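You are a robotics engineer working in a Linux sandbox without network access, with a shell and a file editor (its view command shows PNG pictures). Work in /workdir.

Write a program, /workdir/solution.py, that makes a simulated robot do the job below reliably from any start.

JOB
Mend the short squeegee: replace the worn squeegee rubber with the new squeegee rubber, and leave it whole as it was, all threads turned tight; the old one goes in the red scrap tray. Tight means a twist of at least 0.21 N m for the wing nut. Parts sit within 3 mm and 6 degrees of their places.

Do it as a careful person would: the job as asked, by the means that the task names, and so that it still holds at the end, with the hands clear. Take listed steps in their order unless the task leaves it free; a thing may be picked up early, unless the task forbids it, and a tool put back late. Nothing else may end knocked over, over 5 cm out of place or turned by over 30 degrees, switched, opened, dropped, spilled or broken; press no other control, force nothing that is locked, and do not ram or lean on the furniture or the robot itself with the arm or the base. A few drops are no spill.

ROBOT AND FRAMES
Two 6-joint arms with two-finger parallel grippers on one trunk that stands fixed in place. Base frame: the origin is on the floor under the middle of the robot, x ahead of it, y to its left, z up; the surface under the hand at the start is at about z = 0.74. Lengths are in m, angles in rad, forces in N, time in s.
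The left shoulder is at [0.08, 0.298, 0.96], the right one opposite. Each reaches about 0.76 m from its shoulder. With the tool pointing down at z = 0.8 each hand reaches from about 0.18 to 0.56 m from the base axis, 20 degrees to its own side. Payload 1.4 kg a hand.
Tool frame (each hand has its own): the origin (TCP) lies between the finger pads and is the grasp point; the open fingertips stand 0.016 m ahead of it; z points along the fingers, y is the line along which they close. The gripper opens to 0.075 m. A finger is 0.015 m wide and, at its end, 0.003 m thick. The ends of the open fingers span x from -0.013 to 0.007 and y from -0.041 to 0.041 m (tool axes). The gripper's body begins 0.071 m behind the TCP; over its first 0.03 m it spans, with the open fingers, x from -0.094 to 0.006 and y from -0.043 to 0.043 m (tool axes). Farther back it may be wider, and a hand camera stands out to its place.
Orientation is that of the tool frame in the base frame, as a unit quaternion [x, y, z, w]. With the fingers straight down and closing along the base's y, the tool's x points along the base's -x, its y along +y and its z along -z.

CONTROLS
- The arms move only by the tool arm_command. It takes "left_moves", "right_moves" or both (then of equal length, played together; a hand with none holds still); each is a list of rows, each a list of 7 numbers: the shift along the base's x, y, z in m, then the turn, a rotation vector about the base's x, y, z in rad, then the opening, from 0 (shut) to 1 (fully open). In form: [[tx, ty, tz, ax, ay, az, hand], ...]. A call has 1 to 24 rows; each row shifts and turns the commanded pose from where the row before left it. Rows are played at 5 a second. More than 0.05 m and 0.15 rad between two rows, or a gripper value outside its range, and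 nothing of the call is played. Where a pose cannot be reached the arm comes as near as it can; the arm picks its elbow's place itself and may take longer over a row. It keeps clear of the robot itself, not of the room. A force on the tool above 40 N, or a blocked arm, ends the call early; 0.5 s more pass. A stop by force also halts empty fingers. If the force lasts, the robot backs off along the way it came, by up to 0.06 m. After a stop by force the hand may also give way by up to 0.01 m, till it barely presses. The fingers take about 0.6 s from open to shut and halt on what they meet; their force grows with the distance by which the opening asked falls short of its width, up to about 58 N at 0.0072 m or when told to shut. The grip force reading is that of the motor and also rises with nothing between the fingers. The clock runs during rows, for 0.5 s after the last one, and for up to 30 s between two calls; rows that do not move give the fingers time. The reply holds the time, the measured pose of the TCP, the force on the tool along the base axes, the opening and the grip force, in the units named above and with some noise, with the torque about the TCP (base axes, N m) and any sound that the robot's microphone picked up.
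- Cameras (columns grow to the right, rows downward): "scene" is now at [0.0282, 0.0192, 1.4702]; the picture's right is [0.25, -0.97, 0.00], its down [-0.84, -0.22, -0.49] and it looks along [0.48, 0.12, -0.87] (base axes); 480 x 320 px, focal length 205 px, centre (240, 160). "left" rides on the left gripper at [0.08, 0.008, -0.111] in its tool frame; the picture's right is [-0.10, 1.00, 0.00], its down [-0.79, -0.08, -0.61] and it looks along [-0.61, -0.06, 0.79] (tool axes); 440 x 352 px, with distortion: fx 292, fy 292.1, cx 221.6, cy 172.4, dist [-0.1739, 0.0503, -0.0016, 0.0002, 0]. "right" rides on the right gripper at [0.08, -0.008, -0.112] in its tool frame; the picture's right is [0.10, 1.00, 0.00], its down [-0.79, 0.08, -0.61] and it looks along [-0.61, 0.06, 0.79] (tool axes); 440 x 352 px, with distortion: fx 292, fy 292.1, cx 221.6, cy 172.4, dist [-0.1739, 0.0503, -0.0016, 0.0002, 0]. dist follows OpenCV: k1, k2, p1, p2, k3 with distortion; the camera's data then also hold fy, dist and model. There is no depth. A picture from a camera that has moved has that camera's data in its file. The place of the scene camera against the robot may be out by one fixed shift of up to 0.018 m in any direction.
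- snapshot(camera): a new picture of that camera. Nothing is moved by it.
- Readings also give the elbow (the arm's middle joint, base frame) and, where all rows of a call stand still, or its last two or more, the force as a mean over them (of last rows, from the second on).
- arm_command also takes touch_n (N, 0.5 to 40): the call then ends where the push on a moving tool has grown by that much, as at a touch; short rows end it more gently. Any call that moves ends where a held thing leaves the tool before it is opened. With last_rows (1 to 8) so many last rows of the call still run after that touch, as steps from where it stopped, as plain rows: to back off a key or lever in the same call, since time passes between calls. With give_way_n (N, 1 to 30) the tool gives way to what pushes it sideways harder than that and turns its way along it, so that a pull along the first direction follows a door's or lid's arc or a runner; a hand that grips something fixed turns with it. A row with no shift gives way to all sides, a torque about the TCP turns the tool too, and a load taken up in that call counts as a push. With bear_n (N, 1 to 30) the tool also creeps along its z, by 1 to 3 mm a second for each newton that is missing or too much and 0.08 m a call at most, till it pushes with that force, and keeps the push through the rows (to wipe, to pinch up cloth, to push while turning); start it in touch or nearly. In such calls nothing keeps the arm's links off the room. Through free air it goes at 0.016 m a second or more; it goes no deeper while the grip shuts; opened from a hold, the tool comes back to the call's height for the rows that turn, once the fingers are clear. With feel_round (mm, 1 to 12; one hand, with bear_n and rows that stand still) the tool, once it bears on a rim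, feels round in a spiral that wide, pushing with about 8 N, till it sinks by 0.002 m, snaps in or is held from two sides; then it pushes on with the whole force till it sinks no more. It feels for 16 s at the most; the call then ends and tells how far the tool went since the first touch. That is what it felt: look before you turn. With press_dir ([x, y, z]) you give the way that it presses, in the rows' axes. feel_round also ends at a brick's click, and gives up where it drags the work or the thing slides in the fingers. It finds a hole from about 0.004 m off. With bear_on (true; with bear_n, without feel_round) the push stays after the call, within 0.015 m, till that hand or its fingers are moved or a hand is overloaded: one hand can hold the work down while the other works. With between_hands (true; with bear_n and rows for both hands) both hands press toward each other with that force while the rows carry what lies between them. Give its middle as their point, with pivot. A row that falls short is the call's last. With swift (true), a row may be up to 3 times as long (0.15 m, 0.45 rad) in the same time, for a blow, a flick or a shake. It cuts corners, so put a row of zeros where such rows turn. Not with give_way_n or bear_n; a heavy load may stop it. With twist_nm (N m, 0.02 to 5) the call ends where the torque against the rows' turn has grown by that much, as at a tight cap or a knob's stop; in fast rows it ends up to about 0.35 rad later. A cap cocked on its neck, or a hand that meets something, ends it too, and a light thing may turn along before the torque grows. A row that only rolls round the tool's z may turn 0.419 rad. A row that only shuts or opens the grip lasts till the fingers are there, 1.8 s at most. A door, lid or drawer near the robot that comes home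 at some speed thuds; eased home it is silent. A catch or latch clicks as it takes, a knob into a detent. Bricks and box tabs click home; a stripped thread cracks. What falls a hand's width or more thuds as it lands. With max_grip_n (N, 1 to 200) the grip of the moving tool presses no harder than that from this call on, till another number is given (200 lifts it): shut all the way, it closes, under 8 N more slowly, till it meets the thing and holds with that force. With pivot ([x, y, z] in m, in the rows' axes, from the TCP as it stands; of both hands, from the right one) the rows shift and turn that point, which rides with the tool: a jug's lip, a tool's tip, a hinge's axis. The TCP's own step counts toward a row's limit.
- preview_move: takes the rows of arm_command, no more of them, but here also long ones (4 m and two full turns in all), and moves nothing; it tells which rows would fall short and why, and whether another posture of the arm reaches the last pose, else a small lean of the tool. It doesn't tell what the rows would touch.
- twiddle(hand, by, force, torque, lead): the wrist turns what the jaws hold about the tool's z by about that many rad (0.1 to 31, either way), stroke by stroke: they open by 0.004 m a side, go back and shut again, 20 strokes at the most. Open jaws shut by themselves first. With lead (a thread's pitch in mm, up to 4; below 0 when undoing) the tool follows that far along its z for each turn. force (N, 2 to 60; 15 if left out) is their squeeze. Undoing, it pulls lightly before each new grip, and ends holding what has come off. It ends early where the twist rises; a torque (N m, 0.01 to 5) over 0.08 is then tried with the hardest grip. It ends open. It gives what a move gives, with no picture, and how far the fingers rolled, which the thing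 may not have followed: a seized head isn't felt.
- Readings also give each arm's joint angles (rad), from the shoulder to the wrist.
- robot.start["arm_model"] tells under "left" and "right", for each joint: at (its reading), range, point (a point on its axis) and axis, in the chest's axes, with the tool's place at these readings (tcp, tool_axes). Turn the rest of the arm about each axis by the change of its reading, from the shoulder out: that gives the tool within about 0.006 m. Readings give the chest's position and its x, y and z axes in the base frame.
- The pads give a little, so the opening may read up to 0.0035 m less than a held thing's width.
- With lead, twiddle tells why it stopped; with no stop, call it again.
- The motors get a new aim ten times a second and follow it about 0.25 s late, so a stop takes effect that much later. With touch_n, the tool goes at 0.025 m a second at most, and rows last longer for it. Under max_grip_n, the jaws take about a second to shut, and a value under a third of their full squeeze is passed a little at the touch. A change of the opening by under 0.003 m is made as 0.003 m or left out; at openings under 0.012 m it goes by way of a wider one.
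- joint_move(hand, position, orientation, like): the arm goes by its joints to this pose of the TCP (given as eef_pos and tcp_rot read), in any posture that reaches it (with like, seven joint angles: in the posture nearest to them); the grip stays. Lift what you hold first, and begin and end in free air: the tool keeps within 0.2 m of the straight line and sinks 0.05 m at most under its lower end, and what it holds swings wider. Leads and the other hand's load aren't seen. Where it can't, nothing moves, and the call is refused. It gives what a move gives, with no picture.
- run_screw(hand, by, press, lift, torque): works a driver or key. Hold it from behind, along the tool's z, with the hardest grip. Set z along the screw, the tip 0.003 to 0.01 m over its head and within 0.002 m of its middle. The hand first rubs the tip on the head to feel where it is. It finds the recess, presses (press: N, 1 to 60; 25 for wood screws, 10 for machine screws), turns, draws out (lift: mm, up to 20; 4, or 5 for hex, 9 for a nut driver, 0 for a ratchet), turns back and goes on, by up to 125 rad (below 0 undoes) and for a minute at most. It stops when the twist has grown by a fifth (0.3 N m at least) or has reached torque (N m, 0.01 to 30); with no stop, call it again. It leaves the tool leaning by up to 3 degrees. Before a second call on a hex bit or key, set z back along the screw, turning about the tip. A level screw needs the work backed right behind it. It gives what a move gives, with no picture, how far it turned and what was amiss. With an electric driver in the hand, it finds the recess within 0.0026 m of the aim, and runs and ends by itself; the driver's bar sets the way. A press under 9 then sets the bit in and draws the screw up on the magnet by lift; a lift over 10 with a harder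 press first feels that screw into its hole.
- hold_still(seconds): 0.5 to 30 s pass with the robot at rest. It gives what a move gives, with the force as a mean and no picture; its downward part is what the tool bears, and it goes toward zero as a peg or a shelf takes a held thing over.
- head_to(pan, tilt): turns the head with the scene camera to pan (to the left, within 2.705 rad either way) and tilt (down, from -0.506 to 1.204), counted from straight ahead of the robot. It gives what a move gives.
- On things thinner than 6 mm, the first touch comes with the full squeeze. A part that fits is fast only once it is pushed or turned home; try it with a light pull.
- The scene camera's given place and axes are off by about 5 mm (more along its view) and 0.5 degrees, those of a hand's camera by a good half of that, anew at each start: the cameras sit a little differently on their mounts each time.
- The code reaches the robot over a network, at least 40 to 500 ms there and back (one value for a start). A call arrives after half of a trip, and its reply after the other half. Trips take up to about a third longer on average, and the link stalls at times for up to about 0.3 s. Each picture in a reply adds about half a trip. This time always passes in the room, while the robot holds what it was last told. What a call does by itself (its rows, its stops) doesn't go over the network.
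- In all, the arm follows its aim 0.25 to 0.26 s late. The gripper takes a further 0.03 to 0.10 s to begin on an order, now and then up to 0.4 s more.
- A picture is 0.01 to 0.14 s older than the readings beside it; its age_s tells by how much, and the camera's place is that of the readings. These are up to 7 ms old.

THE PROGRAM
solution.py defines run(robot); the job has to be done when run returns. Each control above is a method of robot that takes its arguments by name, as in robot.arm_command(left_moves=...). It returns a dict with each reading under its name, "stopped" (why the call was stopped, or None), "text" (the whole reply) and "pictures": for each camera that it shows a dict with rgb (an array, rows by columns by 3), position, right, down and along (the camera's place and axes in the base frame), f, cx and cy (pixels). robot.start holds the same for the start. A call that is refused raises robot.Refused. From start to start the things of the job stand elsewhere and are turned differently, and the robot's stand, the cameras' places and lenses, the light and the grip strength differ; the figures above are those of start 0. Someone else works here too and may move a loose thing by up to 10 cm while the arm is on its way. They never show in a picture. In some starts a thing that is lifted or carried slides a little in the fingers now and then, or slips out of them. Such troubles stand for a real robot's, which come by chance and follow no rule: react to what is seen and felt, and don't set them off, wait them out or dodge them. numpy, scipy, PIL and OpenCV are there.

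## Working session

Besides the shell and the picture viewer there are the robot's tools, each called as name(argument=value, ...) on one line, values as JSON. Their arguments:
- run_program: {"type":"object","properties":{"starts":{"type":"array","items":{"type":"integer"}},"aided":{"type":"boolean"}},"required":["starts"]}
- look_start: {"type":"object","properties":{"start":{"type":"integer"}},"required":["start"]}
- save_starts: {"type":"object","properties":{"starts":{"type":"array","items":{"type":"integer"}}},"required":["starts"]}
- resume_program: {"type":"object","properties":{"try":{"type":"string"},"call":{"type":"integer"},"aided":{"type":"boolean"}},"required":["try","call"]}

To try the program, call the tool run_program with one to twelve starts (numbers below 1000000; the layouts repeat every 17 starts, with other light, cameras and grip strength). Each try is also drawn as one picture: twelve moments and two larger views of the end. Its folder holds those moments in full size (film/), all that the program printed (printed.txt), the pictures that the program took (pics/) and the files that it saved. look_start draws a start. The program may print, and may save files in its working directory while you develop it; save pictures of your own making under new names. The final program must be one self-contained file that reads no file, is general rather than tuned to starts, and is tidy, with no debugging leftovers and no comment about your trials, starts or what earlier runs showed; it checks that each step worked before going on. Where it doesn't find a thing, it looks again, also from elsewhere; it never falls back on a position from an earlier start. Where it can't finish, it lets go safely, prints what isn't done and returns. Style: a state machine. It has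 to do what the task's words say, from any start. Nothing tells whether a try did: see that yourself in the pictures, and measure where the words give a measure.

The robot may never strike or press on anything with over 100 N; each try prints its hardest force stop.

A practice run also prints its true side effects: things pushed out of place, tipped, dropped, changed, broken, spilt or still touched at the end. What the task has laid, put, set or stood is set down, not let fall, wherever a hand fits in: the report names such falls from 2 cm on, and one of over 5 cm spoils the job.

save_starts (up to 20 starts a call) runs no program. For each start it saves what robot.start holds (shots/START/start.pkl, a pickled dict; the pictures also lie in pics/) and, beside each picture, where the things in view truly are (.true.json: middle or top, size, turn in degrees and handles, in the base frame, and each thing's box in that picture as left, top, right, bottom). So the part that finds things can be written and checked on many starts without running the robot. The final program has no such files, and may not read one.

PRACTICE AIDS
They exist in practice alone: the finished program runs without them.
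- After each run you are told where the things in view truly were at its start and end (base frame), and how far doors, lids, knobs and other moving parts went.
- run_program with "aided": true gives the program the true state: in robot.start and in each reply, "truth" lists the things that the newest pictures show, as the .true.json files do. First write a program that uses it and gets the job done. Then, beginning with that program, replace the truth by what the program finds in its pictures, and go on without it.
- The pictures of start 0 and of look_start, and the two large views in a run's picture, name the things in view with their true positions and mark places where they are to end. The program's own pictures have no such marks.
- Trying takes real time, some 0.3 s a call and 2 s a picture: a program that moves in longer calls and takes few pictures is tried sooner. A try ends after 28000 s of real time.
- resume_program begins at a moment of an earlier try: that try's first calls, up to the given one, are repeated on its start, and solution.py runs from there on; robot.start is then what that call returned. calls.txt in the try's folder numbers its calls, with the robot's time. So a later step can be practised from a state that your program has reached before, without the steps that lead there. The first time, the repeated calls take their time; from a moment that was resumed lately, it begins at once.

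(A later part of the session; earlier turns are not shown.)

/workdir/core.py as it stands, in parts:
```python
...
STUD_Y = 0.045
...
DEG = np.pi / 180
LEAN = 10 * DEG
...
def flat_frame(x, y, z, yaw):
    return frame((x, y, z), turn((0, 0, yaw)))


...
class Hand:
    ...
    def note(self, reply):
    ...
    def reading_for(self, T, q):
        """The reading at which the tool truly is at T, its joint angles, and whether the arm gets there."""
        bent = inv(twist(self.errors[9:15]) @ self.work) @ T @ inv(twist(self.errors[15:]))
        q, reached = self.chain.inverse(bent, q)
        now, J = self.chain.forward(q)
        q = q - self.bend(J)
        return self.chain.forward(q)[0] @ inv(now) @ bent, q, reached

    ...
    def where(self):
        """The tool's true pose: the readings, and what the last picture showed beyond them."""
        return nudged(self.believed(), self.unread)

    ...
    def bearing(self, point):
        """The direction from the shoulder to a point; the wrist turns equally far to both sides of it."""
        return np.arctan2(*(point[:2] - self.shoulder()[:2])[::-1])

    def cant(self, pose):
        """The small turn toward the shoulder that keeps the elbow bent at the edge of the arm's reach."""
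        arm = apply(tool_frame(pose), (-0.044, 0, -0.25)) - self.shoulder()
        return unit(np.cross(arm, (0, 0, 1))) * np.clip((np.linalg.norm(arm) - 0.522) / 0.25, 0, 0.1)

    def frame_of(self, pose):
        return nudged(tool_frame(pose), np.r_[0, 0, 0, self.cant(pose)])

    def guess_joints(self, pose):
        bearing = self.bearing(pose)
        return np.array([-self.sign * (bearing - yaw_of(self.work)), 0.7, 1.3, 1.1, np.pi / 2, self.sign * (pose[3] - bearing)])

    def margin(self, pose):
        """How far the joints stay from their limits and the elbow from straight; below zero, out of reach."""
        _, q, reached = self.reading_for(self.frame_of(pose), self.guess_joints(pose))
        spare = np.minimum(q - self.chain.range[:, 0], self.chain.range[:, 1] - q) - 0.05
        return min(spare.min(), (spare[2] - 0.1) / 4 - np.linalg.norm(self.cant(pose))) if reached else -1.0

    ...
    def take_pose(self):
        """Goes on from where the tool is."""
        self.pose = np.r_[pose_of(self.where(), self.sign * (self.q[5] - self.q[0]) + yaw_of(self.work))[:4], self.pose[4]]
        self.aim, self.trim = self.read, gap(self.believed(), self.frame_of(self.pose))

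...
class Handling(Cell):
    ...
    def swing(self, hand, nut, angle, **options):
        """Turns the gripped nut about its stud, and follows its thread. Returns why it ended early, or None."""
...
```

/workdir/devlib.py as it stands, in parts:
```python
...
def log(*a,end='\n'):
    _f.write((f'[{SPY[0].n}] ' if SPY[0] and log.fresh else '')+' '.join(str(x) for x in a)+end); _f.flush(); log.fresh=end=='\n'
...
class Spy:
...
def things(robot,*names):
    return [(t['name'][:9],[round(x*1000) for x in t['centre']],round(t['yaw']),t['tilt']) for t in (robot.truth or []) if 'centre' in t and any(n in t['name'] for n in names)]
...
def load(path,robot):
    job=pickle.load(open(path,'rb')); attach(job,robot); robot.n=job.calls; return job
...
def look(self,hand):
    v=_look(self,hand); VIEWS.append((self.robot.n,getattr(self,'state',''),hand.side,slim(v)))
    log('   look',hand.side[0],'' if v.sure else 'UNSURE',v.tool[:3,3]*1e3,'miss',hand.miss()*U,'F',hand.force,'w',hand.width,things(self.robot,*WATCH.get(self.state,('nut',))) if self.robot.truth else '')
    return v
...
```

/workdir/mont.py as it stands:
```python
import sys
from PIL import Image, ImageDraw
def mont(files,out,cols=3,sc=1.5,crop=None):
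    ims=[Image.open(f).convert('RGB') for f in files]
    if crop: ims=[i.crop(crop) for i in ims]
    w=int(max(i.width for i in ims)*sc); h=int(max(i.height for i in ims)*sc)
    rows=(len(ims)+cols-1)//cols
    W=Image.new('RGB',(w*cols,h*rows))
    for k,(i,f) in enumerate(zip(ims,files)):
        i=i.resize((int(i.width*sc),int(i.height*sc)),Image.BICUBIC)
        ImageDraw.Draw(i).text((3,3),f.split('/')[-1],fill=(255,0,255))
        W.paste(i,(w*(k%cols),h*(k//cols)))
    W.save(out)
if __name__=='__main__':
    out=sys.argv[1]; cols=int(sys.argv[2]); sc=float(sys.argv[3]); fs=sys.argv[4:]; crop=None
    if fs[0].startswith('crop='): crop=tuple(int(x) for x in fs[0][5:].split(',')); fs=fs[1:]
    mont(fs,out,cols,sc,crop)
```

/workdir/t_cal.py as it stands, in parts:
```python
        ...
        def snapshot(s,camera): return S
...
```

View /workdir/runs/019_start1/film.png

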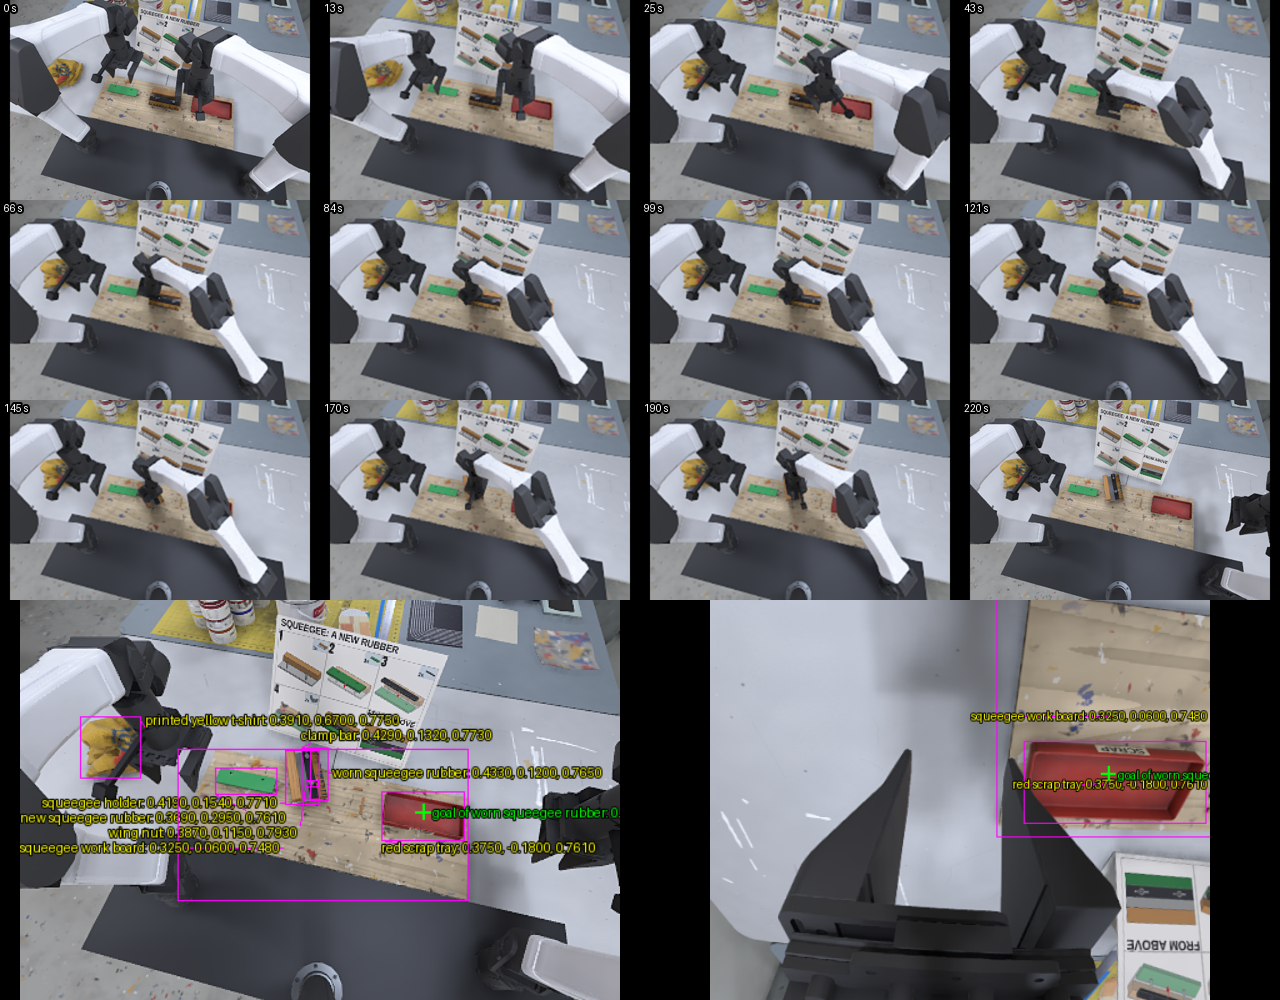

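```bash
cd /workdir; python -c "
from PIL import Image; print(Image.open('runs/019_start1/film/08_145s.png').size)"; python mont.py my/m1.png 2 3 crop=130,80,350,240 runs/019_start1/film/06_99s.png runs/019_start1/film/07_121s.png runs/019_start1/film/08_145s.png runs/019_start1/film/09_170s.png; grep -v "^$" runs/019_start9/dev.txt | cut -c1-230 | sed -n 1,140p
```

```text
(640, 400)
[0] === STATE survey_bench 1 clock 0 pics 0 real 0
[1] head camera: squeegee at [0.49 0.07], fit 0.57
[3] hand camera: squeegee at [-0.01  0.01], fit 0.63
[7] bar: off by [29.4 -9.8] mm, 0.33 degrees, scale 4.40 %, share 0.86
[34] bar: off by [-0.2 -0.3] mm, -0.04 degrees, scale 0.11 %, share 0.79
[34] new rubber [ 26.2 236.    8.2] 0.28509502837480544
[34] scrap tray [  18. -242.    0.] -0.5729577951306968
[34] === STATE unscrew_nut 1 clock 45.2 pics 17 real 60
[38]    look l  [-5.5  41.04 51.83] miss [ 5.5   3.96 -5.33  1.27 -1.04  1.39] F [0.6 0.2 2.9] w 0.0429 [('wing nut', [505, 105, 781], -90, 0), ('wing nut', [505, 15, 781], -90, 0)]
[42]    look l  [-0.07 43.45 46.22] miss [ 0.07  1.55  0.28 -0.97 -0.4  -0.13] F [ 4.27 -1.88 -0.57] w 0.0429 [('wing nut', [505, 105, 781], -90, 0), ('wing nut', [505, 15, 781], -90, 0)]
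[42] nut 1: [-0.08 44.92 23.04] 90 fit 0.46 drag [0.06 0.05 0.05]
[45]    look l  [-1.39 44.56 41.9 ] miss [ 1.31  0.36 -5.4  -1.46 -0.59 -0.14] F [0.3 0.8 1.1] w 0.0429 [('wing nut', [505, 105, 781], -90, 0), ('wing nut', [505, 15, 781], -90, 0)]
[46] stroke 0 [0.6 0.8 0.6] [0.6 0.8 0.6] 0 w 0.0114 F [ 7.6 -2.9  2.2] tw -0.17
[52] stroke 1 [-1.7 -0.1  4.1] [1.3 0.6 1.1] 2 w 0.0112 F [10.1 -4.5 -1.9] tw -0.19
[59] stroke 2 [-1.   0.4 -1.5] [ 1.5 -0.3  1. ] 3 w 0.0114 F [ 5.1 -1.7  2.2] tw -0.20
[64] stroke 3 [ 0.1 -0.   2.7] [-0.   0.1  0.6] 1 w 0.0112 F [-8.3  3.7 -4.9] tw -0.20
[68] stroke 4 [ 1.2 -0.   0.9] [ 1.2 -0.   0.9] 0 w 0.0112 F [-8.6  3.6 -0.5] tw -0.22
[73] stroke 5 [-1.5 -0.  -2.6] [ 1.6 -0.5  0. ] 1 w 0.0114 F [ 8.3 -4.5  2.6] tw -0.22
[77] stroke 6 [-0.9  1.1  0.4] [-0.9  1.1  0.4] 0 w 0.0114 F [ 8.7 -4.5  1.3] tw -0.20
[82] stroke 7 [0.6 0.3 2.2] [ 1.2 -0.   1.2] 1 w 0.0112 F [ 9.7 -4.2  0.5] tw -0.20
[86] stroke 8 [-0.3  0.3 -0.9] [-0.3  0.3 -0.9] 0 w 0.0114 F [ 8.  -3.8  0.1] tw -0.18
[90] stroke 9 [ 0.9 -1.1  0.1] [ 0.9 -1.1  0.1] 0 w 0.0112 F [ 8.3 -3.6 -0.7] tw -0.20
[96] stroke 10 [-1.5  0.8 -1.8] [ 0.8  0.6 -0.1] 2 w 0.0114 F [ 8.3 -3.1  0.1] tw -0.20
[100] stroke 11 [-0.  -0.9  0.8] [-0.  -0.9  0.8] 0 w 0.0112 F [ 8.8 -3.8  0.4] tw -0.19
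[104] stroke 12 [-0.7 -0.1  0.6] [-0.7 -0.1  0.6] 0 w 0.0112 F [ 9.6 -2.2  0. ] tw -0.11
[108] stroke 13 [ 0.5 -0.7  0.7] [ 0.5 -0.7  0.7] 0 STOP stopped in row 11 (left hand): the held thing left the tool; the commanded pose is now the measured one clock: 186.6 left_eef_pos: [0.5045, 0.1193, 0.7995] left_tcp_rot: [-0
[110] unscrew the wing nuts: the left arm was stopped: stopped in row 11 (left hand): the held thing left the tool; the commanded pose is now the measured one
[112] === STATE unscrew_nut 1 clock 188.9 pics 20 real 222
[116]    look l  [ 1.   43.97 53.17] miss [-1.08  0.95 -2.17 -0.41 -0.34  0.11] F [-1.4  0.9  1.9] w 0.0429 [('wing nut', [505, 104, 787], 142, 0), ('wing nut', [505, 14, 781], -90, 0)]
[120]    look l  [ 2.5  42.22 46.87] miss [-2.57  2.7   4.13 -0.74 -0.01 -0.21] F [ 5.48 -2.37 -0.94] w 0.0429 [('wing nut', [505, 104, 787], 142, 0), ('wing nut', [505, 14, 781], -90, 0)]
[120] nut 1: [-0.04 44.45 29.  ] 141 fit 0.45 drag [0.06 0.05 0.04]
[123]    look l  [ 0.91 37.6  44.14] miss [-0.94  6.85 -3.14  0.16 -0.64  1.93] F [-0.7 -0.7  2.4] w 0.0429 [('wing nut', [505, 104, 787], 142, 0), ('wing nut', [505, 14, 781], -90, 0)]
[125] stroke 0 [3.2 1.4 5.1] [0.9 0.3 1.2] 1 w 0.0112 F [ 2.  -0.3 -1.8] tw -0.15
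[130] stroke 1 [-4.7 -2.3 -0.8] [-0.6 -0.7  1. ] 1 w 0.0112 F [-1.   0.8 -1.6] tw -0.18
[137] stroke 2 [ 0.4 -0.5  2.5] [ 0.6  0.1 -0.5] 3 w 0.0112 F [-7.7  4.   0.4] tw -0.16
[143]    look l  [-2.34 48.27 49.84] miss [ 2.3  -3.83  1.16 -0.22 -1.1  -1.06] F [ 0.3 -0.1  0.5] w 0.0431 [('wing nut', [505, 104, 787], -134, 0), ('wing nut', [505, 14, 781], -90, 0)]
[147]    look l  [ 1.5  45.31 47.64] miss [-1.54 -0.87  3.36 -0.52 -0.37 -0.5 ] F [ 6.09 -2.58 -0.8 ] w 0.0431 [('wing nut', [505, 104, 787], -134, 0), ('wing nut', [505, 14, 781], -90, 0)]
[147] nut 1: [-0.37 44.6  29.23] 46 fit 0.47 drag [0.02 0.03 0.05]
[147] === STATE remove_nut 1 clock 236.7 pics 25 real 276
[150]    look l  [-1.29 38.01 65.39] miss [ 0.92  6.6   3.84  0.6  -0.85  2.  ] F [ 9.3 -4.9 -0.1] w 0.0301 [('wing nut', [505, 104, 787], -134, 0), ('wing nut', [505, 14, 781], -90, 0)]
[152]    look l  [-3.45 43.88 53.22] miss [ 3.28  0.27  1.   -0.05 -1.01  0.51] F [ 8.88 -4.04 -0.31] w 0.0301 [('wing nut', [505, 104, 787], -134, 0), ('wing nut', [505, 14, 781], -90, 0)]
[154]    look l  [-0.38 43.83 38.85] miss [ 0.24  0.41 -6.62  0.15  0.14  0.01] F [-3.71  1.33  1.16] w 0.0301 [('wing nut', [505, 104, 787], -134, 0), ('wing nut', [505, 14, 781], -90, 0)]
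[156]    look l  [ 0.48 44.12 33.98] miss [-0.57  0.43 -1.76  0.2   0.39 -0.06] F [-0.61 -0.2   1.95] w 0.0301 [('wing nut', [505, 104, 787], -134, 0), ('wing nut', [505, 14, 781], -90, 0)]
[158]    look l  [-0.26 44.46 31.65] miss [ 0.18  0.04  0.58  0.12  0.14 -0.73] F [-8.09  3.17  0.91] w 0.0301 [('wing nut', [505, 104, 787], -134, 0), ('wing nut', [505, 14, 781], -90, 0)]
[160]    look l  [ 0.81 44.59 31.32] miss [-0.88 -0.09  0.91 -0.08 -0.03 -0.74] F [-7.07  2.74  1.17] w 0.0117 [('wing nut', [506, 104, 787], -131, 0), ('wing nut', [505, 14, 781], -90, 0)]
[160] take [0.36 0.37 0.   0.   0.   0.  ] 0.3324318228301055
[166]    look l  [-74.78  61.91  32.07] miss [-0.04 -2.01 -4.97 -0.7  -0.01 -0.43] F [-0.1  0.1  2.1] w 0.0117 [('wing nut', [431, 121, 788], 157, 1), ('wing nut', [505, 14, 781], -90, 0)]
[166] follow nut [ 0.2 -0.1 -0.  -0.8 -1.6 -0. ] 0.30 0.31
[174]    look l  [-75.32  61.47  11.82] miss [-0.26 -0.83  2.61 -0.17 -0.02  0.39] F [ 4.1 -1.2 -2.7] w 0.0227 [('wing nut', [430, 120, 758], 156, 0), ('wing nut', [505, 14, 781], -90, 0)]
[174] === STATE unscrew_nut -1 clock 267.4 pics 33 real 314
[179]    look r  [  1.81 -48.67  46.9 ] miss [-1.81  3.67 -0.4   0.8   0.6   0.6 ] F [ 0.  -0.1  0. ] w 0.0429 [('wing nut', [430, 120, 758], 156, 0), ('wing nut', [505, 14, 781], -90, 0)]
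[183]    look r  [ -0.88 -43.5   42.43] miss [ 0.88 -1.5   4.07  0.22 -0.9  -1.01] F [ 0.08  0.52 -1.25] w 0.0429 [('wing nut', [430, 120, 758], 156, 0), ('wing nut', [505, 14, 781], -90, 0)]
[183] nut -1: [  0.47 -46.05  23.4 ] 90 fit 0.44 drag [0.12 0.11 0.08]
[186]    look r  [ -0.09 -51.29  31.18] miss [0.56 5.24 5.32 1.18 0.06 0.85] F [ 8.8  6.4 -1.1] w 0.0429 [('wing nut', [430, 120, 758], 156, 0), ('wing nut', [505, 14, 781], -90, 0)]
[189] stroke 0 [-2.2 -0.9 -3.6] [-1.7 -0.8  1.1] 2 w 0.0112 F [7.2 5.8 1.7] tw -0.25
[196] stroke 1 [-2.1 -5.5 -5.7] [-0.2 -0.  -0.7] 3 w 0.011 F [3.7 1.6 1.1] tw -0.15
[201] stroke 2 [-4.3 -2.2 -4.6] [0.1 0.9 1.1] 1 w 0.0112 F [-0.7  0.3  0.8] tw -0.21
[208] stroke 3 [-1.5 -1.7 -2.6] [-0.7 -1.  -1. ] 3 w 0.0112 F [-8.5 -5.6 -0.6] tw -0.17
[213] stroke 4 [-2.9 -3.7 -2.4] [-1.2  0.1  0.3] 1 w 0.011 F [-0.4  0.1  2.8] tw -0.21
[221] stroke 5 [1.7 1.3 5. ] [3.2 2.5 3.7] 3 w 0.0114 F [-6.9 -5.5  0.7] tw -0.17
[229] stroke 6 [-1.5 -1.9 -1.1] [1.5 1.8 2. ] 3 w 0.0112 F [0.4 1.2 0.7] tw -0.23
[233] stroke 7 [-0.9 -0.6  0.2] [-0.9 -0.6  0.2] 0 w 0.011 F [5.5 5.1 6.3] tw -0.20
[238] stroke 8 [-1.5 -0.8 -1.5] [-0.5  1.   0.9] 1 w 0.0112 F [6.  6.4 2.6] tw -0.21
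[245] stroke 9 [-0.5 -0.7  2.4] [-0.8 -0.  -0.7] 3 unscrew the wing nuts: the grip missed the hub of the wing nut
[248] === STATE unscrew_nut -1 clock 384.2 pics 36 real 447
[252]    look r  [  4.1  -46.4   50.57] miss [-3.63  0.35 -1.08 -0.44  0.57  1.35] F [-8.5 -6.6 -0.2] w 0.0427 [('wing nut', [430, 120, 758], 156, 0), ('wing nut', [505, 15, 786], -44, 0)]
[256]    look r  [ -1.38 -43.34  45.94] miss [ 1.85 -2.7   3.55 -0.56  0.09 -0.96] F [ 7.07  4.6  -0.82] w 0.0427 [('wing nut', [430, 120, 758], 156, 0), ('wing nut', [505, 15, 786], -44, 0)]
[256] nut -1: [  0.   -45.51  27.46] 136 fit 0.44 drag [0.07 0.08 0.08]
[259]    look r  [ -4.7  -45.37  37.31] miss [ 4.7  -0.14  2.15 -0.11 -0.25 -0.74] F [ 3.5  3.1 -0.5] w 0.0427 [('wing nut', [430, 120, 758], 156, 0), ('wing nut', [505, 15, 786], -44, 0)]
[261] stroke 0 [-0.2 -1.5 -2.5] [-1.7 -1.1 -1. ] 1 w 0.0119 F [-9.8 -6.9  1.1] tw -0.19
[265] stroke 1 [-1.  -1.1  0.9] [-1.  -1.1  0.9] 0 w 0.0119 F [-9.8 -5.6 -0.8] tw -0.19
[271] stroke 2 [-2.6 -1.5  0.7] [0.  1.2 0.2] 2 w 0.0119 F [4.6 4.1 3.1] tw -0.21
[278] stroke 3 [-2.  -2.  -0.2] [1.  1.1 0.4] 3 w 0.0119 F [5.5 4.2 3.1] tw -0.15
[286] stroke 4 [0.4 0.6 2.6] [-2.7 -0.7 -0.9] 3 w 0.0119 F [1.  1.6 0.3] tw -0.19
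[294] stroke 5 [-3.7 -1.6 -4.3] [ 0.1 -0.1  1.1] 3 STOP stopped in row 9 (right hand): the held thing left the tool; the commanded pose is now the measured one clock: 456.2 left_eef_pos: [0.2241, 0.3587, 0.9664] left_tcp_rot: [0.0
[296] unscrew the wing nuts: the right arm was stopped: stopped in row 9 (right hand): the held thing left the tool; the commanded pose is now the measured one
[298] === STATE unscrew_nut -1 clock 458.6 pics 39 real 525
[302]    look r  [  4.33 -44.14  52.4 ] miss [-4.33 -1.37 -1.4  -1.69  1.38  6.06] F [ 3.2  2.1 -0.8] w 0.0429 [('wing nut', [430, 120, 758], 156, 0), ('wing nut', [505, 15, 787], 88, 0)]
[306]    look r  [ -1.14 -40.5   48.36] miss [ 1.14 -5.01  2.64 -1.23  1.4   4.19] F [ 5.61  4.08 -1.44] w 0.0429 [('wing nut', [430, 120, 758], 156, 0), ('wing nut', [505, 15, 787], 88, 0)]
[306] nut -1: [ -0.32 -45.42  29.36] 88 fit 0.50 drag [-0.38 -0.35 -0.37]
[309]    look r  [  1.49 -44.89  45.03] miss [-1.81 -0.53 -3.67 -1.32  1.17  5.7 ] F [0.8 1.2 1.9] w 0.0429 [('wing nut', [430, 120, 758], 156, 0), ('wing nut', [505, 15, 787], 88, 0)]
[311] stroke 0 [-2.8 -2.   0.9] [-0.5 -1.   0.6] 1 w 0.0117 F [-8.4 -5.   0.6] tw -1.65
[318] stroke 1 [ 1.2 -3.2 -1.5] [-1.4  1.7  0.1] 3 w 0.0114 F [-4.9 -4.5 -2. ] tw -0.56
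[326] stroke 2 [-2.2 -1.6 -2.9] [-2.2 -2.2 -2.8] 3 w 0.0114 F [-5.9 -5.3  1.1] tw -0.59
[332]    look r  [ -4.67 -42.78  47.54] miss [ 4.35 -2.64  3.46 -1.36 -1.21 -0.66] F [ 8.6  6.5 -0.2] w 0.0433 [('wing nut', [430, 120, 758], 156, 0), ('wing nut', [506, 15, 788], 108, 4)]
[336]    look r  [ -0.58 -40.3   55.59] miss [ 0.26 -5.12 -4.59 -1.15  0.36 -0.21] F [-8.85 -6.23 -0.18] w 0.0433 [('wing nut', [430, 120, 758], 156, 0), ('wing nut', [506, 15, 788], 108, 4)]
[336] nut -1: [  0.61 -45.68  30.06] 106 fit 0.41 drag [-0.34 -0.36 -0.38]
[339]    look r  [  1.34 -46.89  46.43] miss [-0.74  1.2  -4.37 -0.84 -0.37  1.43] F [1.2 1.7 2.2] w 0.0433 [('wing nut', [430, 120, 758], 156, 0), ('wing nut', [506, 15, 788], 108, 4)]
[340] stroke 0 [ 0.1 -1.6  0.2] [ 0.1 -1.6  0.2] 0 w 0.0117 F [-8.8 -7.3  0.4] tw -0.55
[347] stroke 1 [-2.  -4.2  0. ] [-1.2  0.2 -1.1] 3 w 0.0117 F [-8.9 -6.4 -0.1] tw -0.53
[353] stroke 2 [-2.2 -3.1 -6.9] [-1.1 -1.  -0.4] 2 unscrew the wing nuts: the grip missed the hub of the wing nut
[356] === STATE unscrew_nut -1 clock 538.4 pics 45 real 608
[360]    look r  [  3.16 -47.43  46.17] miss [-2.55  1.74  4.83 -0.23  0.54  1.17] F [5.5 3.  0.1] w 0.0427 [('wing nut', [430, 120, 758], 156, 0), ('wing nut', [527, 30, 766], -93, 144)]
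[364]    look r  [ -0.26 -42.94  49.53] miss [ 0.86 -2.75  1.47 -0.38  0.24 -0.74] F [-3.58 -2.48 -0.32] w 0.0427 [('wing nut', [430, 120, 758], 156, 0), ('wing nut', [527, 30, 766], -93, 144)]
[364] nut -1: [  1.03 -45.39  28.15] 68 fit 0.12 drag [0.06 0.09 0.06]
[364] unscrew the wing nuts: the wing nut was not seen on its stud
[365] === STATE unscrew_nut -1 clock 550.3 pics 47 real 616
[369]    look r  [  3.69 -50.56  46.51] miss [-3.09  4.88  4.49 -0.37  1.17  2.07] F [-3.2 -1.9 -1.7] w 0.0427 [('wing nut', [430, 120, 758], 156, 0), ('wing nut', [527, 30, 766], -93, 144)]
[373]    look r  [  0.1  -46.29  50.19] miss [ 0.51  0.6   0.81 -0.53 -0.1  -0.  ] F [-0.78 -0.57  0.13] w 0.0427 [('wing nut', [430, 120, 758], 156, 0), ('wing nut', [527, 30, 766], -93, 144)]
[373] nut -1: [  0.47 -44.99  27.19] 163 fit 0.14 drag [0.04 0.04 0.04]
[373] unscrew the wing nuts: the wing nut was not seen on its stud
[374] === STATE unscrew_nut -1 clock 561.5 pics 49 real 625
[378]    look r  [  5.54 -49.38  50.87] miss [-4.93  3.7   0.13 -0.37  1.23  2.3 ] F [2.3 1.2 0.8] w 0.0427 [('wing nut', [430, 120, 758], 156, 0), ('wing nut', [527, 30, 766], -93, 144)]
[382]    look r  [  0.25 -45.49  49.01] miss [ 0.35 -0.2   1.99 -0.57 -0.1  -0.13] F [ 0.95  0.98 -0.11] w 0.0427 [('wing nut', [430, 120, 758], 156, 0), ('wing nut', [527, 30, 766], -93, 144)]
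[382] nut -1: [  0.31 -44.53  27.05] 164 fit 0.11 drag [0.02 0.06 0.05]
[382] unscrew the wing nuts: the wing nut was not seen on its stud
[383] not done: unscrew the wing nuts; take the wing nuts off; take the clamp bar off; put the worn rubber in the scrap tray; fit the new rubber; put the clamp bar back; put the wing nuts back; tighten the wing nuts; check the men
[385] === END given_up clock 576.8 pics 51 real 635 {('unscrew_nut', 1): 1, ('unscrew_nut', -1): 6}
```

View /workdir/my/m1.png

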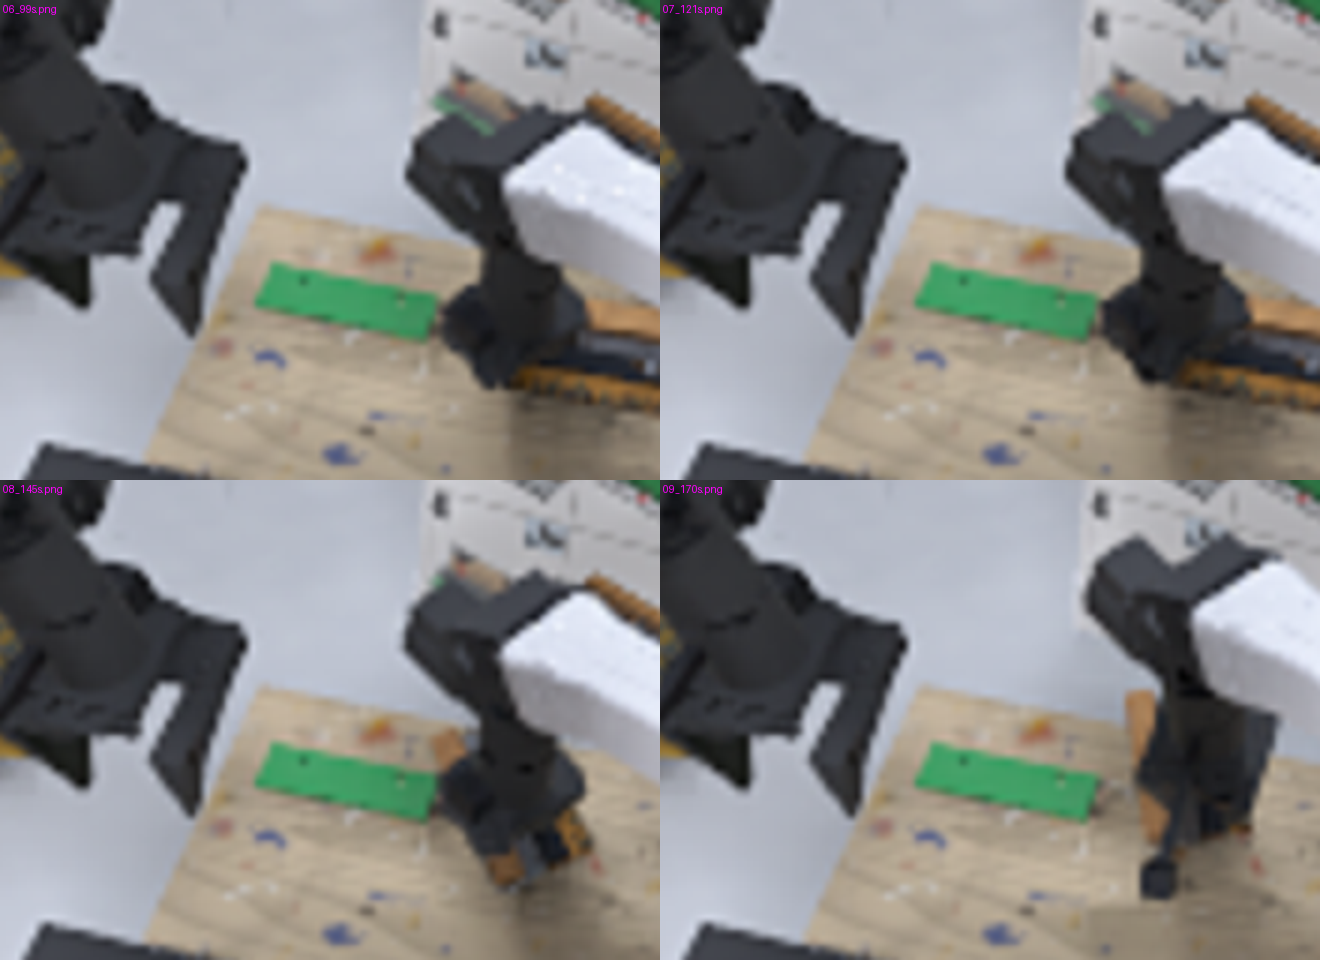

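```bash
cd /workdir; cat > t_post.py <<'E'
import os; os.chdir('/workdir/my')
import sys; sys.path.insert(0,'/workdir')
from devlib import *
for name in ('019_start9/s_34','019_start1/s_34','019_start3/s_34','019_start5/s_34'):
    job=pickle.load(open(f'/workdir/runs/{name}.pkl','rb'))
    print(name)
    for h in job.hands:
        print(' ',h.side,'joint errs',h.errors[:9]/DEG)
        for end in (1,-1):
            p=np.array([0,end*STUD_Y,0.031]); qs=[]
            for a in (-90,-45,0,45,90):
                pose=np.r_[p,h.bearing(p)+a*DEG,LEAN]
                qs.append(h.reading_for(h.frame_of(pose),h.guess_joints(pose))[1])
            qs=np.array(qs)/DEG
            print('   end',end,'margin %.3f'%min(h.margin(np.r_[p,h.bearing(p)+a*DEG,LEAN]) for a in (-90,0,90)),'cant %.1f'%(np.linalg.norm(h.cant(pose))/DEG),'q',qs[2].round(1),'span',np.ptp(qs,0).round(1))
E
python t_post.py; sed -n 240,248p runs/019_start9/calls.txt
```

```text
019_start9/s_34
  left joint errs [-0.32 -1.72  1.95 -6.02 -0.2   4.9  -3.12  0.87  0.07]
   end 1 margin 0.170 cant 0.0 q [23.2 63.  50.1 61.6 89.8 -6.2] span [  3.    0.8   1.6  10.4  20.  177. ]
   end -1 margin 0.013 cant 5.7 q [31.9 69.4 37.4 61.9 89.7 -6. ] span [  2.9   1.2   2.4  10.6  19.7 177.1]
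  right joint errs [-0.6   0.13 -0.11  2.3   1.97  1.55 -1.02 -0.79 -1.21]
   end 1 margin -1.000 cant 5.7 q [42.4 74.1 28.5 58.7 88.4  1.7] span [  2.6   0.1   0.   10.3  19.5 177.4]
   end -1 margin 0.040 cant 5.7 q [35.4 66.  43.4 52.  88.5  1.7] span [  2.9   1.1   2.1   9.6  19.5 177.1]
019_start1/s_34
  left joint errs [ 0.27 -0.25  0.59 -1.42  0.44 -5.91 -0.77  0.8   0.13]
   end 1 margin 0.246 cant 0.0 q [ 32.5  30.4 109.9  31.3  88.7   4.5] span [  3.9   0.2   0.5  10.4  19.9 176. ]
   end -1 margin 0.322 cant 0.0 q [43.2 40.3 92.6 38.5 88.6  4.7] span [  3.4   0.2   0.6  10.5  19.9 176.6]
  right joint errs [ 0.35 -0.11 -0.09  0.02  1.84 -3.93 -0.66  0.34  0.43]
   end 1 margin 0.184 cant 0.0 q [53.2 61.1 53.4 55.6 87.6  3.1] span [  2.9   0.6   1.3  10.4  19.8 177.1]
   end -1 margin 0.326 cant 0.0 q [46.  43.9 85.8 40.5 87.6  3. ] span [  3.4   0.4   0.7  10.2  19.7 176.6]
019_start3/s_34
  left joint errs [-0.5   0.33  0.17 -1.46  1.11  1.11  0.26  0.74  0.2 ]
   end 1 margin 0.253 cant 0.0 q [31.2 52.9 69.6 48.9 88.7 -0.1] span [  2.9   0.6   1.4  10.5  20.1 177.1]
   end -1 margin 0.097 cant 0.8 q [39.7 69.  38.5 63.2 88.6 -0.2] span [  2.6   1.5   3.1  11.2  20.1 177.4]
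  right joint errs [-0.13  0.45  0.46  2.12  1.14 -1.56  0.27  0.48  0.2 ]
   end 1 margin 0.089 cant 5.7 q [42.3 60.1 55.1 46.2 88.7  2.2] span [  2.7   0.7   1.6  10.4  19.7 177.3]
   end -1 margin 0.259 cant 0.0 q [34.1 51.8 70.8 44.7 88.6  1.9] span [  2.9   0.5   1.2  10.3  20.  177. ]
019_start5/s_34
  left joint errs [-0.62  0.38  0.09 -0.98 -0.58 -2.47 -0.87  0.99  0.61]
   end 1 margin 0.078 cant 0.8 q [41.3 70.7 34.6 64.2 90.9  4.7] span [  2.5   1.3   2.9  12.2  20.5 177.5]
   end -1 margin -1.000 cant 5.7 q [48.  74.2 28.8 61.5 91.   4.4] span [  2.3   0.1   0.   10.7  20.3 177.7]
  right joint errs [-0.61 -0.17 -0.04 -0.15 -3.13  4.31 -0.7   0.49 -0.18]
   end 1 margin 0.244 cant 0.0 q [34.3 54.3 66.8 49.4 92.5 -5.9] span [  2.9   0.1   0.4  10.2  19.7 177.1]
   end -1 margin 0.324 cant 0.0 q [24.3 44.5 85.1 41.  92.5 -6.2] span [  3.2   0.1   0.3  10.2  19.7 176.8]
240 373.6 s arm_command
241 374.6 s arm_command
242 377.2 s arm_command
243 378.3 s arm_command
244 379.5 s arm_command
245 380.7 s arm_command
246 381.8 s arm_command
247 382.8 s arm_command
248 384.2 s arm_command
```

```bash
cd /workdir; cat > solution.py <<'E'
from devlib import *
def run(robot):
    robot=Spy(robot); job=load('/workdir/runs/019_start1/s_34.pkl',robot)
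    hand=job.hands[1]; nut=job.nuts[0]
    hand.note(robot.start); hand.pose[4]=LEAN; hand.opening=0; hand.take_pose()
    log(robot.start['text'])
    nut.T=flat_frame(0.00013,0.04505,0.0274,0)
    def show(tag):
        F=hand.force.copy(); w=hand.where()
        v=job.look(hand); robot.snapshot(camera='scene')
        log(tag,'read',w[:3,3]*1e3,'seen',v.tool[:3,3]*1e3,'F',F,things(robot,'holder','bar','nut'))
    show('start')
    for k in range(6):
        job.swing(hand,nut,np.pi/6,spin=0.33,rest=1); show(k)
    log(hand.reply['text'])
E
```

```text
(no output)
```

resume_program(try="019_start1", call=87, aided=true)

```text
start 1: the program crashed; ended at 142 s after 0 calls; force stops 0; side effects: squeegee holder was pushed out of place; squeegee nut0 is still touched; picture: runs/020_start1/film.png
truly, at the start (base frame, m): new squeegee rubber middle [0.369, 0.295, 0.761], turned -90.0 degrees; clamp bar middle [0.355, 0.06, 0.768], turned -90.0 degrees; wing nut middle [0.355, 0.105, 0.781], turned -90.0 degrees; wing nut middle [0.355, 0.015, 0.781], turned -90.0 degrees; worn squeegee rubber middle [0.343, 0.06, 0.759], turned -90.0 degrees; red scrap tray top [0.375, -0.18, 0.753], turned -90.0 degrees; squeegee work board middle [0.325, 0.06, 0.748], turned -90.0 degrees; squeegee holder middle [0.379, 0.06, 0.767], turned -90.0 degrees; red scrap tray middle [0.375, -0.18, 0.761], turned -90.0 degrees; squeegee leaflet middle [0.632, 0.076, 0.873], turned -97.0 degrees
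truly, at the end (base frame, m): new squeegee rubber middle [0.369, 0.295, 0.761], turned -90.0 degrees; clamp bar middle [0.397, 0.09, 0.773], turned -15.0 degrees; wing nut middle [0.354, 0.102, 0.791], turned -53.0 degrees; wing nut middle [0.441, 0.079, 0.786], turned -15.0 degrees; worn squeegee rubber middle [0.394, 0.079, 0.764], turned -15.0 degrees; red scrap tray top [0.375, -0.18, 0.753], turned -90.0 degrees; squeegee holder middle [0.404, 0.114, 0.772], turned -15.0 degrees; squeegee work board middle [0.325, 0.06, 0.748], turned -90.0 degrees; squeegee leaflet middle [0.632, 0.076, 0.873], turned -97.0 degrees; red scrap tray middle [0.375, -0.18, 0.761], turned -90.0 degrees; printed yellow t-shirt middle [0.391, 0.67, 0.775], its own corners (two of the hem, then the upper outer ends) [[0.471, 0.666, 0.742], [0.396, 0.647, 0.741], [0.374, 0.768, 0.741], [0.452, 0.597, 0.743]], the middle of its top edge [0.299, 0.723, 0.742], 17% lying open
Traceback (most recent call last):
  File "solution.py", line 1, in <module>
    from devlib import *
ModuleNotFoundError: No module named 'devlib'
```

```bash
cd /workdir; cat > solution.py <<'E'
import sys; sys.path.insert(0,'/workdir')
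from devlib import *
def run(robot):
    robot=Spy(robot); job=load('/workdir/runs/019_start1/s_34.pkl',robot)
    hand=job.hands[1]; nut=job.nuts[0]
    hand.note(robot.start); hand.pose[4]=LEAN; hand.opening=0; hand.take_pose()
    log(robot.start['text'])
    nut.T=flat_frame(0.00013,0.04505,0.0269,0)
    def show(tag):
        F=hand.force.copy(); w=hand.where()
        v=job.look(hand); robot.snapshot(camera='scene')
        log(tag,'read',w[:3,3]*1e3,'seen',v.tool[:3,3]*1e3,'F',F,things(robot,'holder','bar','nut'))
    show('start')
    for k in range(6):
        job.swing(hand,nut,np.pi/6,spin=0.33,rest=1); show(k)
    log(hand.reply['text'])
E
```

```text
(no output)
```

resume_program(try="019_start1", call=83, aided=true)

```text
start 1: the program ran to its end; ended at 144 s after 20 calls; force stops 0; side effects: squeegee nut0 is still touched; picture: runs/021_start1/film.png
truly, at the start (base frame, m): new squeegee rubber middle [0.369, 0.295, 0.761], turned -90.0 degrees; clamp bar middle [0.355, 0.06, 0.768], turned -90.0 degrees; wing nut middle [0.355, 0.105, 0.781], turned -90.0 degrees; wing nut middle [0.355, 0.015, 0.781], turned -90.0 degrees; worn squeegee rubber middle [0.343, 0.06, 0.759], turned -90.0 degrees; red scrap tray top [0.375, -0.18, 0.753], turned -90.0 degrees; squeegee work board middle [0.325, 0.06, 0.748], turned -90.0 degrees; squeegee holder middle [0.379, 0.06, 0.767], turned -90.0 degrees; red scrap tray middle [0.375, -0.18, 0.761], turned -90.0 degrees; squeegee leaflet middle [0.632, 0.076, 0.873], turned -97.0 degrees
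truly, at the end (base frame, m): new squeegee rubber middle [0.369, 0.295, 0.761], turned -90.0 degrees; clamp bar middle [0.362, 0.06, 0.775], turned -90.0 degrees; wing nut middle [0.362, 0.105, 0.793], turned -54.0 degrees; wing nut middle [0.362, 0.015, 0.788], turned -90.0 degrees; worn squeegee rubber middle [0.35, 0.06, 0.767], turned -90.0 degrees; squeegee holder middle [0.386, 0.06, 0.773], turned -90.0 degrees; squeegee work board middle [0.325, 0.06, 0.748], turned -90.0 degrees; squeegee leaflet middle [0.632, 0.076, 0.873], turned -97.0 degrees; red scrap tray middle [0.375, -0.18, 0.761], turned -90.0 degrees; printed yellow t-shirt middle [0.391, 0.67, 0.775], its own corners (two of the hem, then the upper outer ends) [[0.471, 0.666, 0.742], [0.396, 0.647, 0.741], [0.374, 0.768, 0.741], [0.452, 0.597, 0.743]], the middle of its top edge [0.299, 0.723, 0.742], 17% lying open
```

```bash
cd /workdir; grep -v look $(ls -d runs/* | tail -1)/dev.txt | cut -c1-900
```

```text
[34] clock: 133.9
left_eef_pos: [0.2398, 0.3511, 0.9571]
left_tcp_rot: [-0.044, 0.999, -0.003, -0.01]
left_ft_force: [0.0, -0.3, 0.1]
left_mean force: [-0.08, -0.02, -0.33]
left_moment: [0.0, -0.04, 0.03]
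left_width: 0.0749
left_gripper_force: 0.0
left_joint angles: [-0.243, -0.134, 0.0, 2.046, 1.253, 1.569, -0.154]
left_elbow: [0.045, 0.2961, 1.2219]
right_eef_pos: [0.3527, 0.1081, 0.7969]
right_tcp_rot: [0.342, 0.937, -0.013, 0.066]
right_ft_force: [1.4, 1.6, -0.3]
right_mean force: [2.77, 4.03, -0.44]
right_moment: [0.02, 0.09, 0.01]
right_width: 0.0115
right_gripper_force: 58.5
right_joint angles: [0.906, 1.049, 0.0, 0.963, 1.114, 1.705, 1.606]
right_elbow: [0.2131, -0.1041, 1.0919]
right joints allow a turn about the tool's z of: [0.349, -0.698]
chest position: [-0.0, -0.0001, 0.9599]
chest axes: [[1.0, 0.0, 0.0], [0.0, 1.0, 0.0], [0.0, 0.0, 1.0]]
head pan, tilt: [0.225, 1.134]
[36] start read [-0.69 45.89 31.12] seen [-2.37 47.66 29.43] F [ 2.77  4.03 -0.44] [('clamp bar', [358, 60, 771], -89, 3), ('wing nut', [357, 105, 788], 127, 3), ('wing nut', [359, 15, 784], -89, 3), ('squeegee ', [382, 60, 771], -89, 3)]
[39] 0 read [-3.35 45.19 30.02] seen [-3.74 45.19 29.84] F [ 4.6  9.7 -0.5] [('clamp bar', [358, 60, 771], -88, 3), ('wing nut', [356, 105, 789], 156, 3), ('wing nut', [359, 15, 784], -88, 3), ('squeegee ', [382, 60, 771], -88, 3)]
[42] 1 read [-3.61 42.43 30.46] seen [-3.29 42.34 30.61] F [ 4.6  9.8 -0.7] [('clamp bar', [358, 60, 772], -88, 3), ('wing nut', [356, 104, 789], -174, 3), ('wing nut', [359, 14, 784], -88, 3), ('squeegee ', [382, 60, 772], -88, 3)]
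[45] 2 read [-0.9  40.07 31.8 ] seen [-0.91 39.81 32.39] F [3.7 9.1 1.8] [('clamp bar', [359, 59, 773], -89, 3), ('wing nut', [357, 104, 791], -144, 3), ('wing nut', [359, 14, 785], -89, 3), ('squeegee ', [383, 60, 773], -89, 3)]
[48] 3 read [ 3.46 39.25 34.57] seen [ 4.25 39.08 35.14] F [-2.5 -0.4  0.8] [('clamp bar', [361, 60, 775], -90, 3), ('wing nut', [360, 104, 794], -114, 3), ('wing nut', [361, 14, 786], -90, 3), ('squeegee ', [385, 60, 774], -90, 3)]
[51] 4 read [ 7.83 40.53 34.92] seen [ 8.63 39.99 34.95] F [-3.8 -4.3  1.1] [('clamp bar', [361, 60, 775], -90, 2), ('wing nut', [361, 105, 794], -84, 2), ('wing nut', [361, 15, 787], -90, 2), ('squeegee ', [385, 60, 774], -90, 2)]
[54] 5 read [10.27 43.03 34.37] seen [11.6  42.19 34.25] F [-6.1 -8.2 -0.7] [('clamp bar', [362, 60, 775], -90, 1), ('wing nut', [362, 105, 793], -54, 1), ('wing nut', [362, 15, 788], -90, 1), ('squeegee ', [386, 60, 773], -90, 1)]
[54] clock: 143.6
left_eef_pos: [0.2398, 0.3511, 0.9571]
left_tcp_rot: [-0.045, 0.999, -0.003, -0.01]
left_ft_force: [-0.6, -0.8, -0.4]
left_moment: [0.02, 0.01, 0.02]
left_width: 0.0749
left_gripper_force: 0.1
left_joint angles: [-0.243, -0.134, 0.0, 2.046, 1.253, 1.569, -0.154]
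left_elbow: [0.045, 0.2961, 1.2219]
right_eef_pos: [0.3636, 0.0978, 0.7996]
right_tcp_rot: [0.93, -0.354, -0.094, -0.029]
right_ft_force: [-6.1, -8.2, -0.7]
right_moment: [-0.22, -0.17, -0.1]
right_width: 0.0115
right_gripper_force: 58.8
right_joint angles: [0.939, 1.084, 0.0, 0.878, 1.171, 1.374, -1.475]
right_elbow: [0.209, -0.095, 1.0829]
right joints allow a turn about the tool's z of: [0.698, -0.524]
chest position: [-0.0, -0.0001, 0.9599]
chest axes: [[1.0, 0.0, 0.0], [0.0, 1.0, 0.0], [0.0, 0.0, 1.0]]
head pan, tilt: [0.225, 1.134]
```

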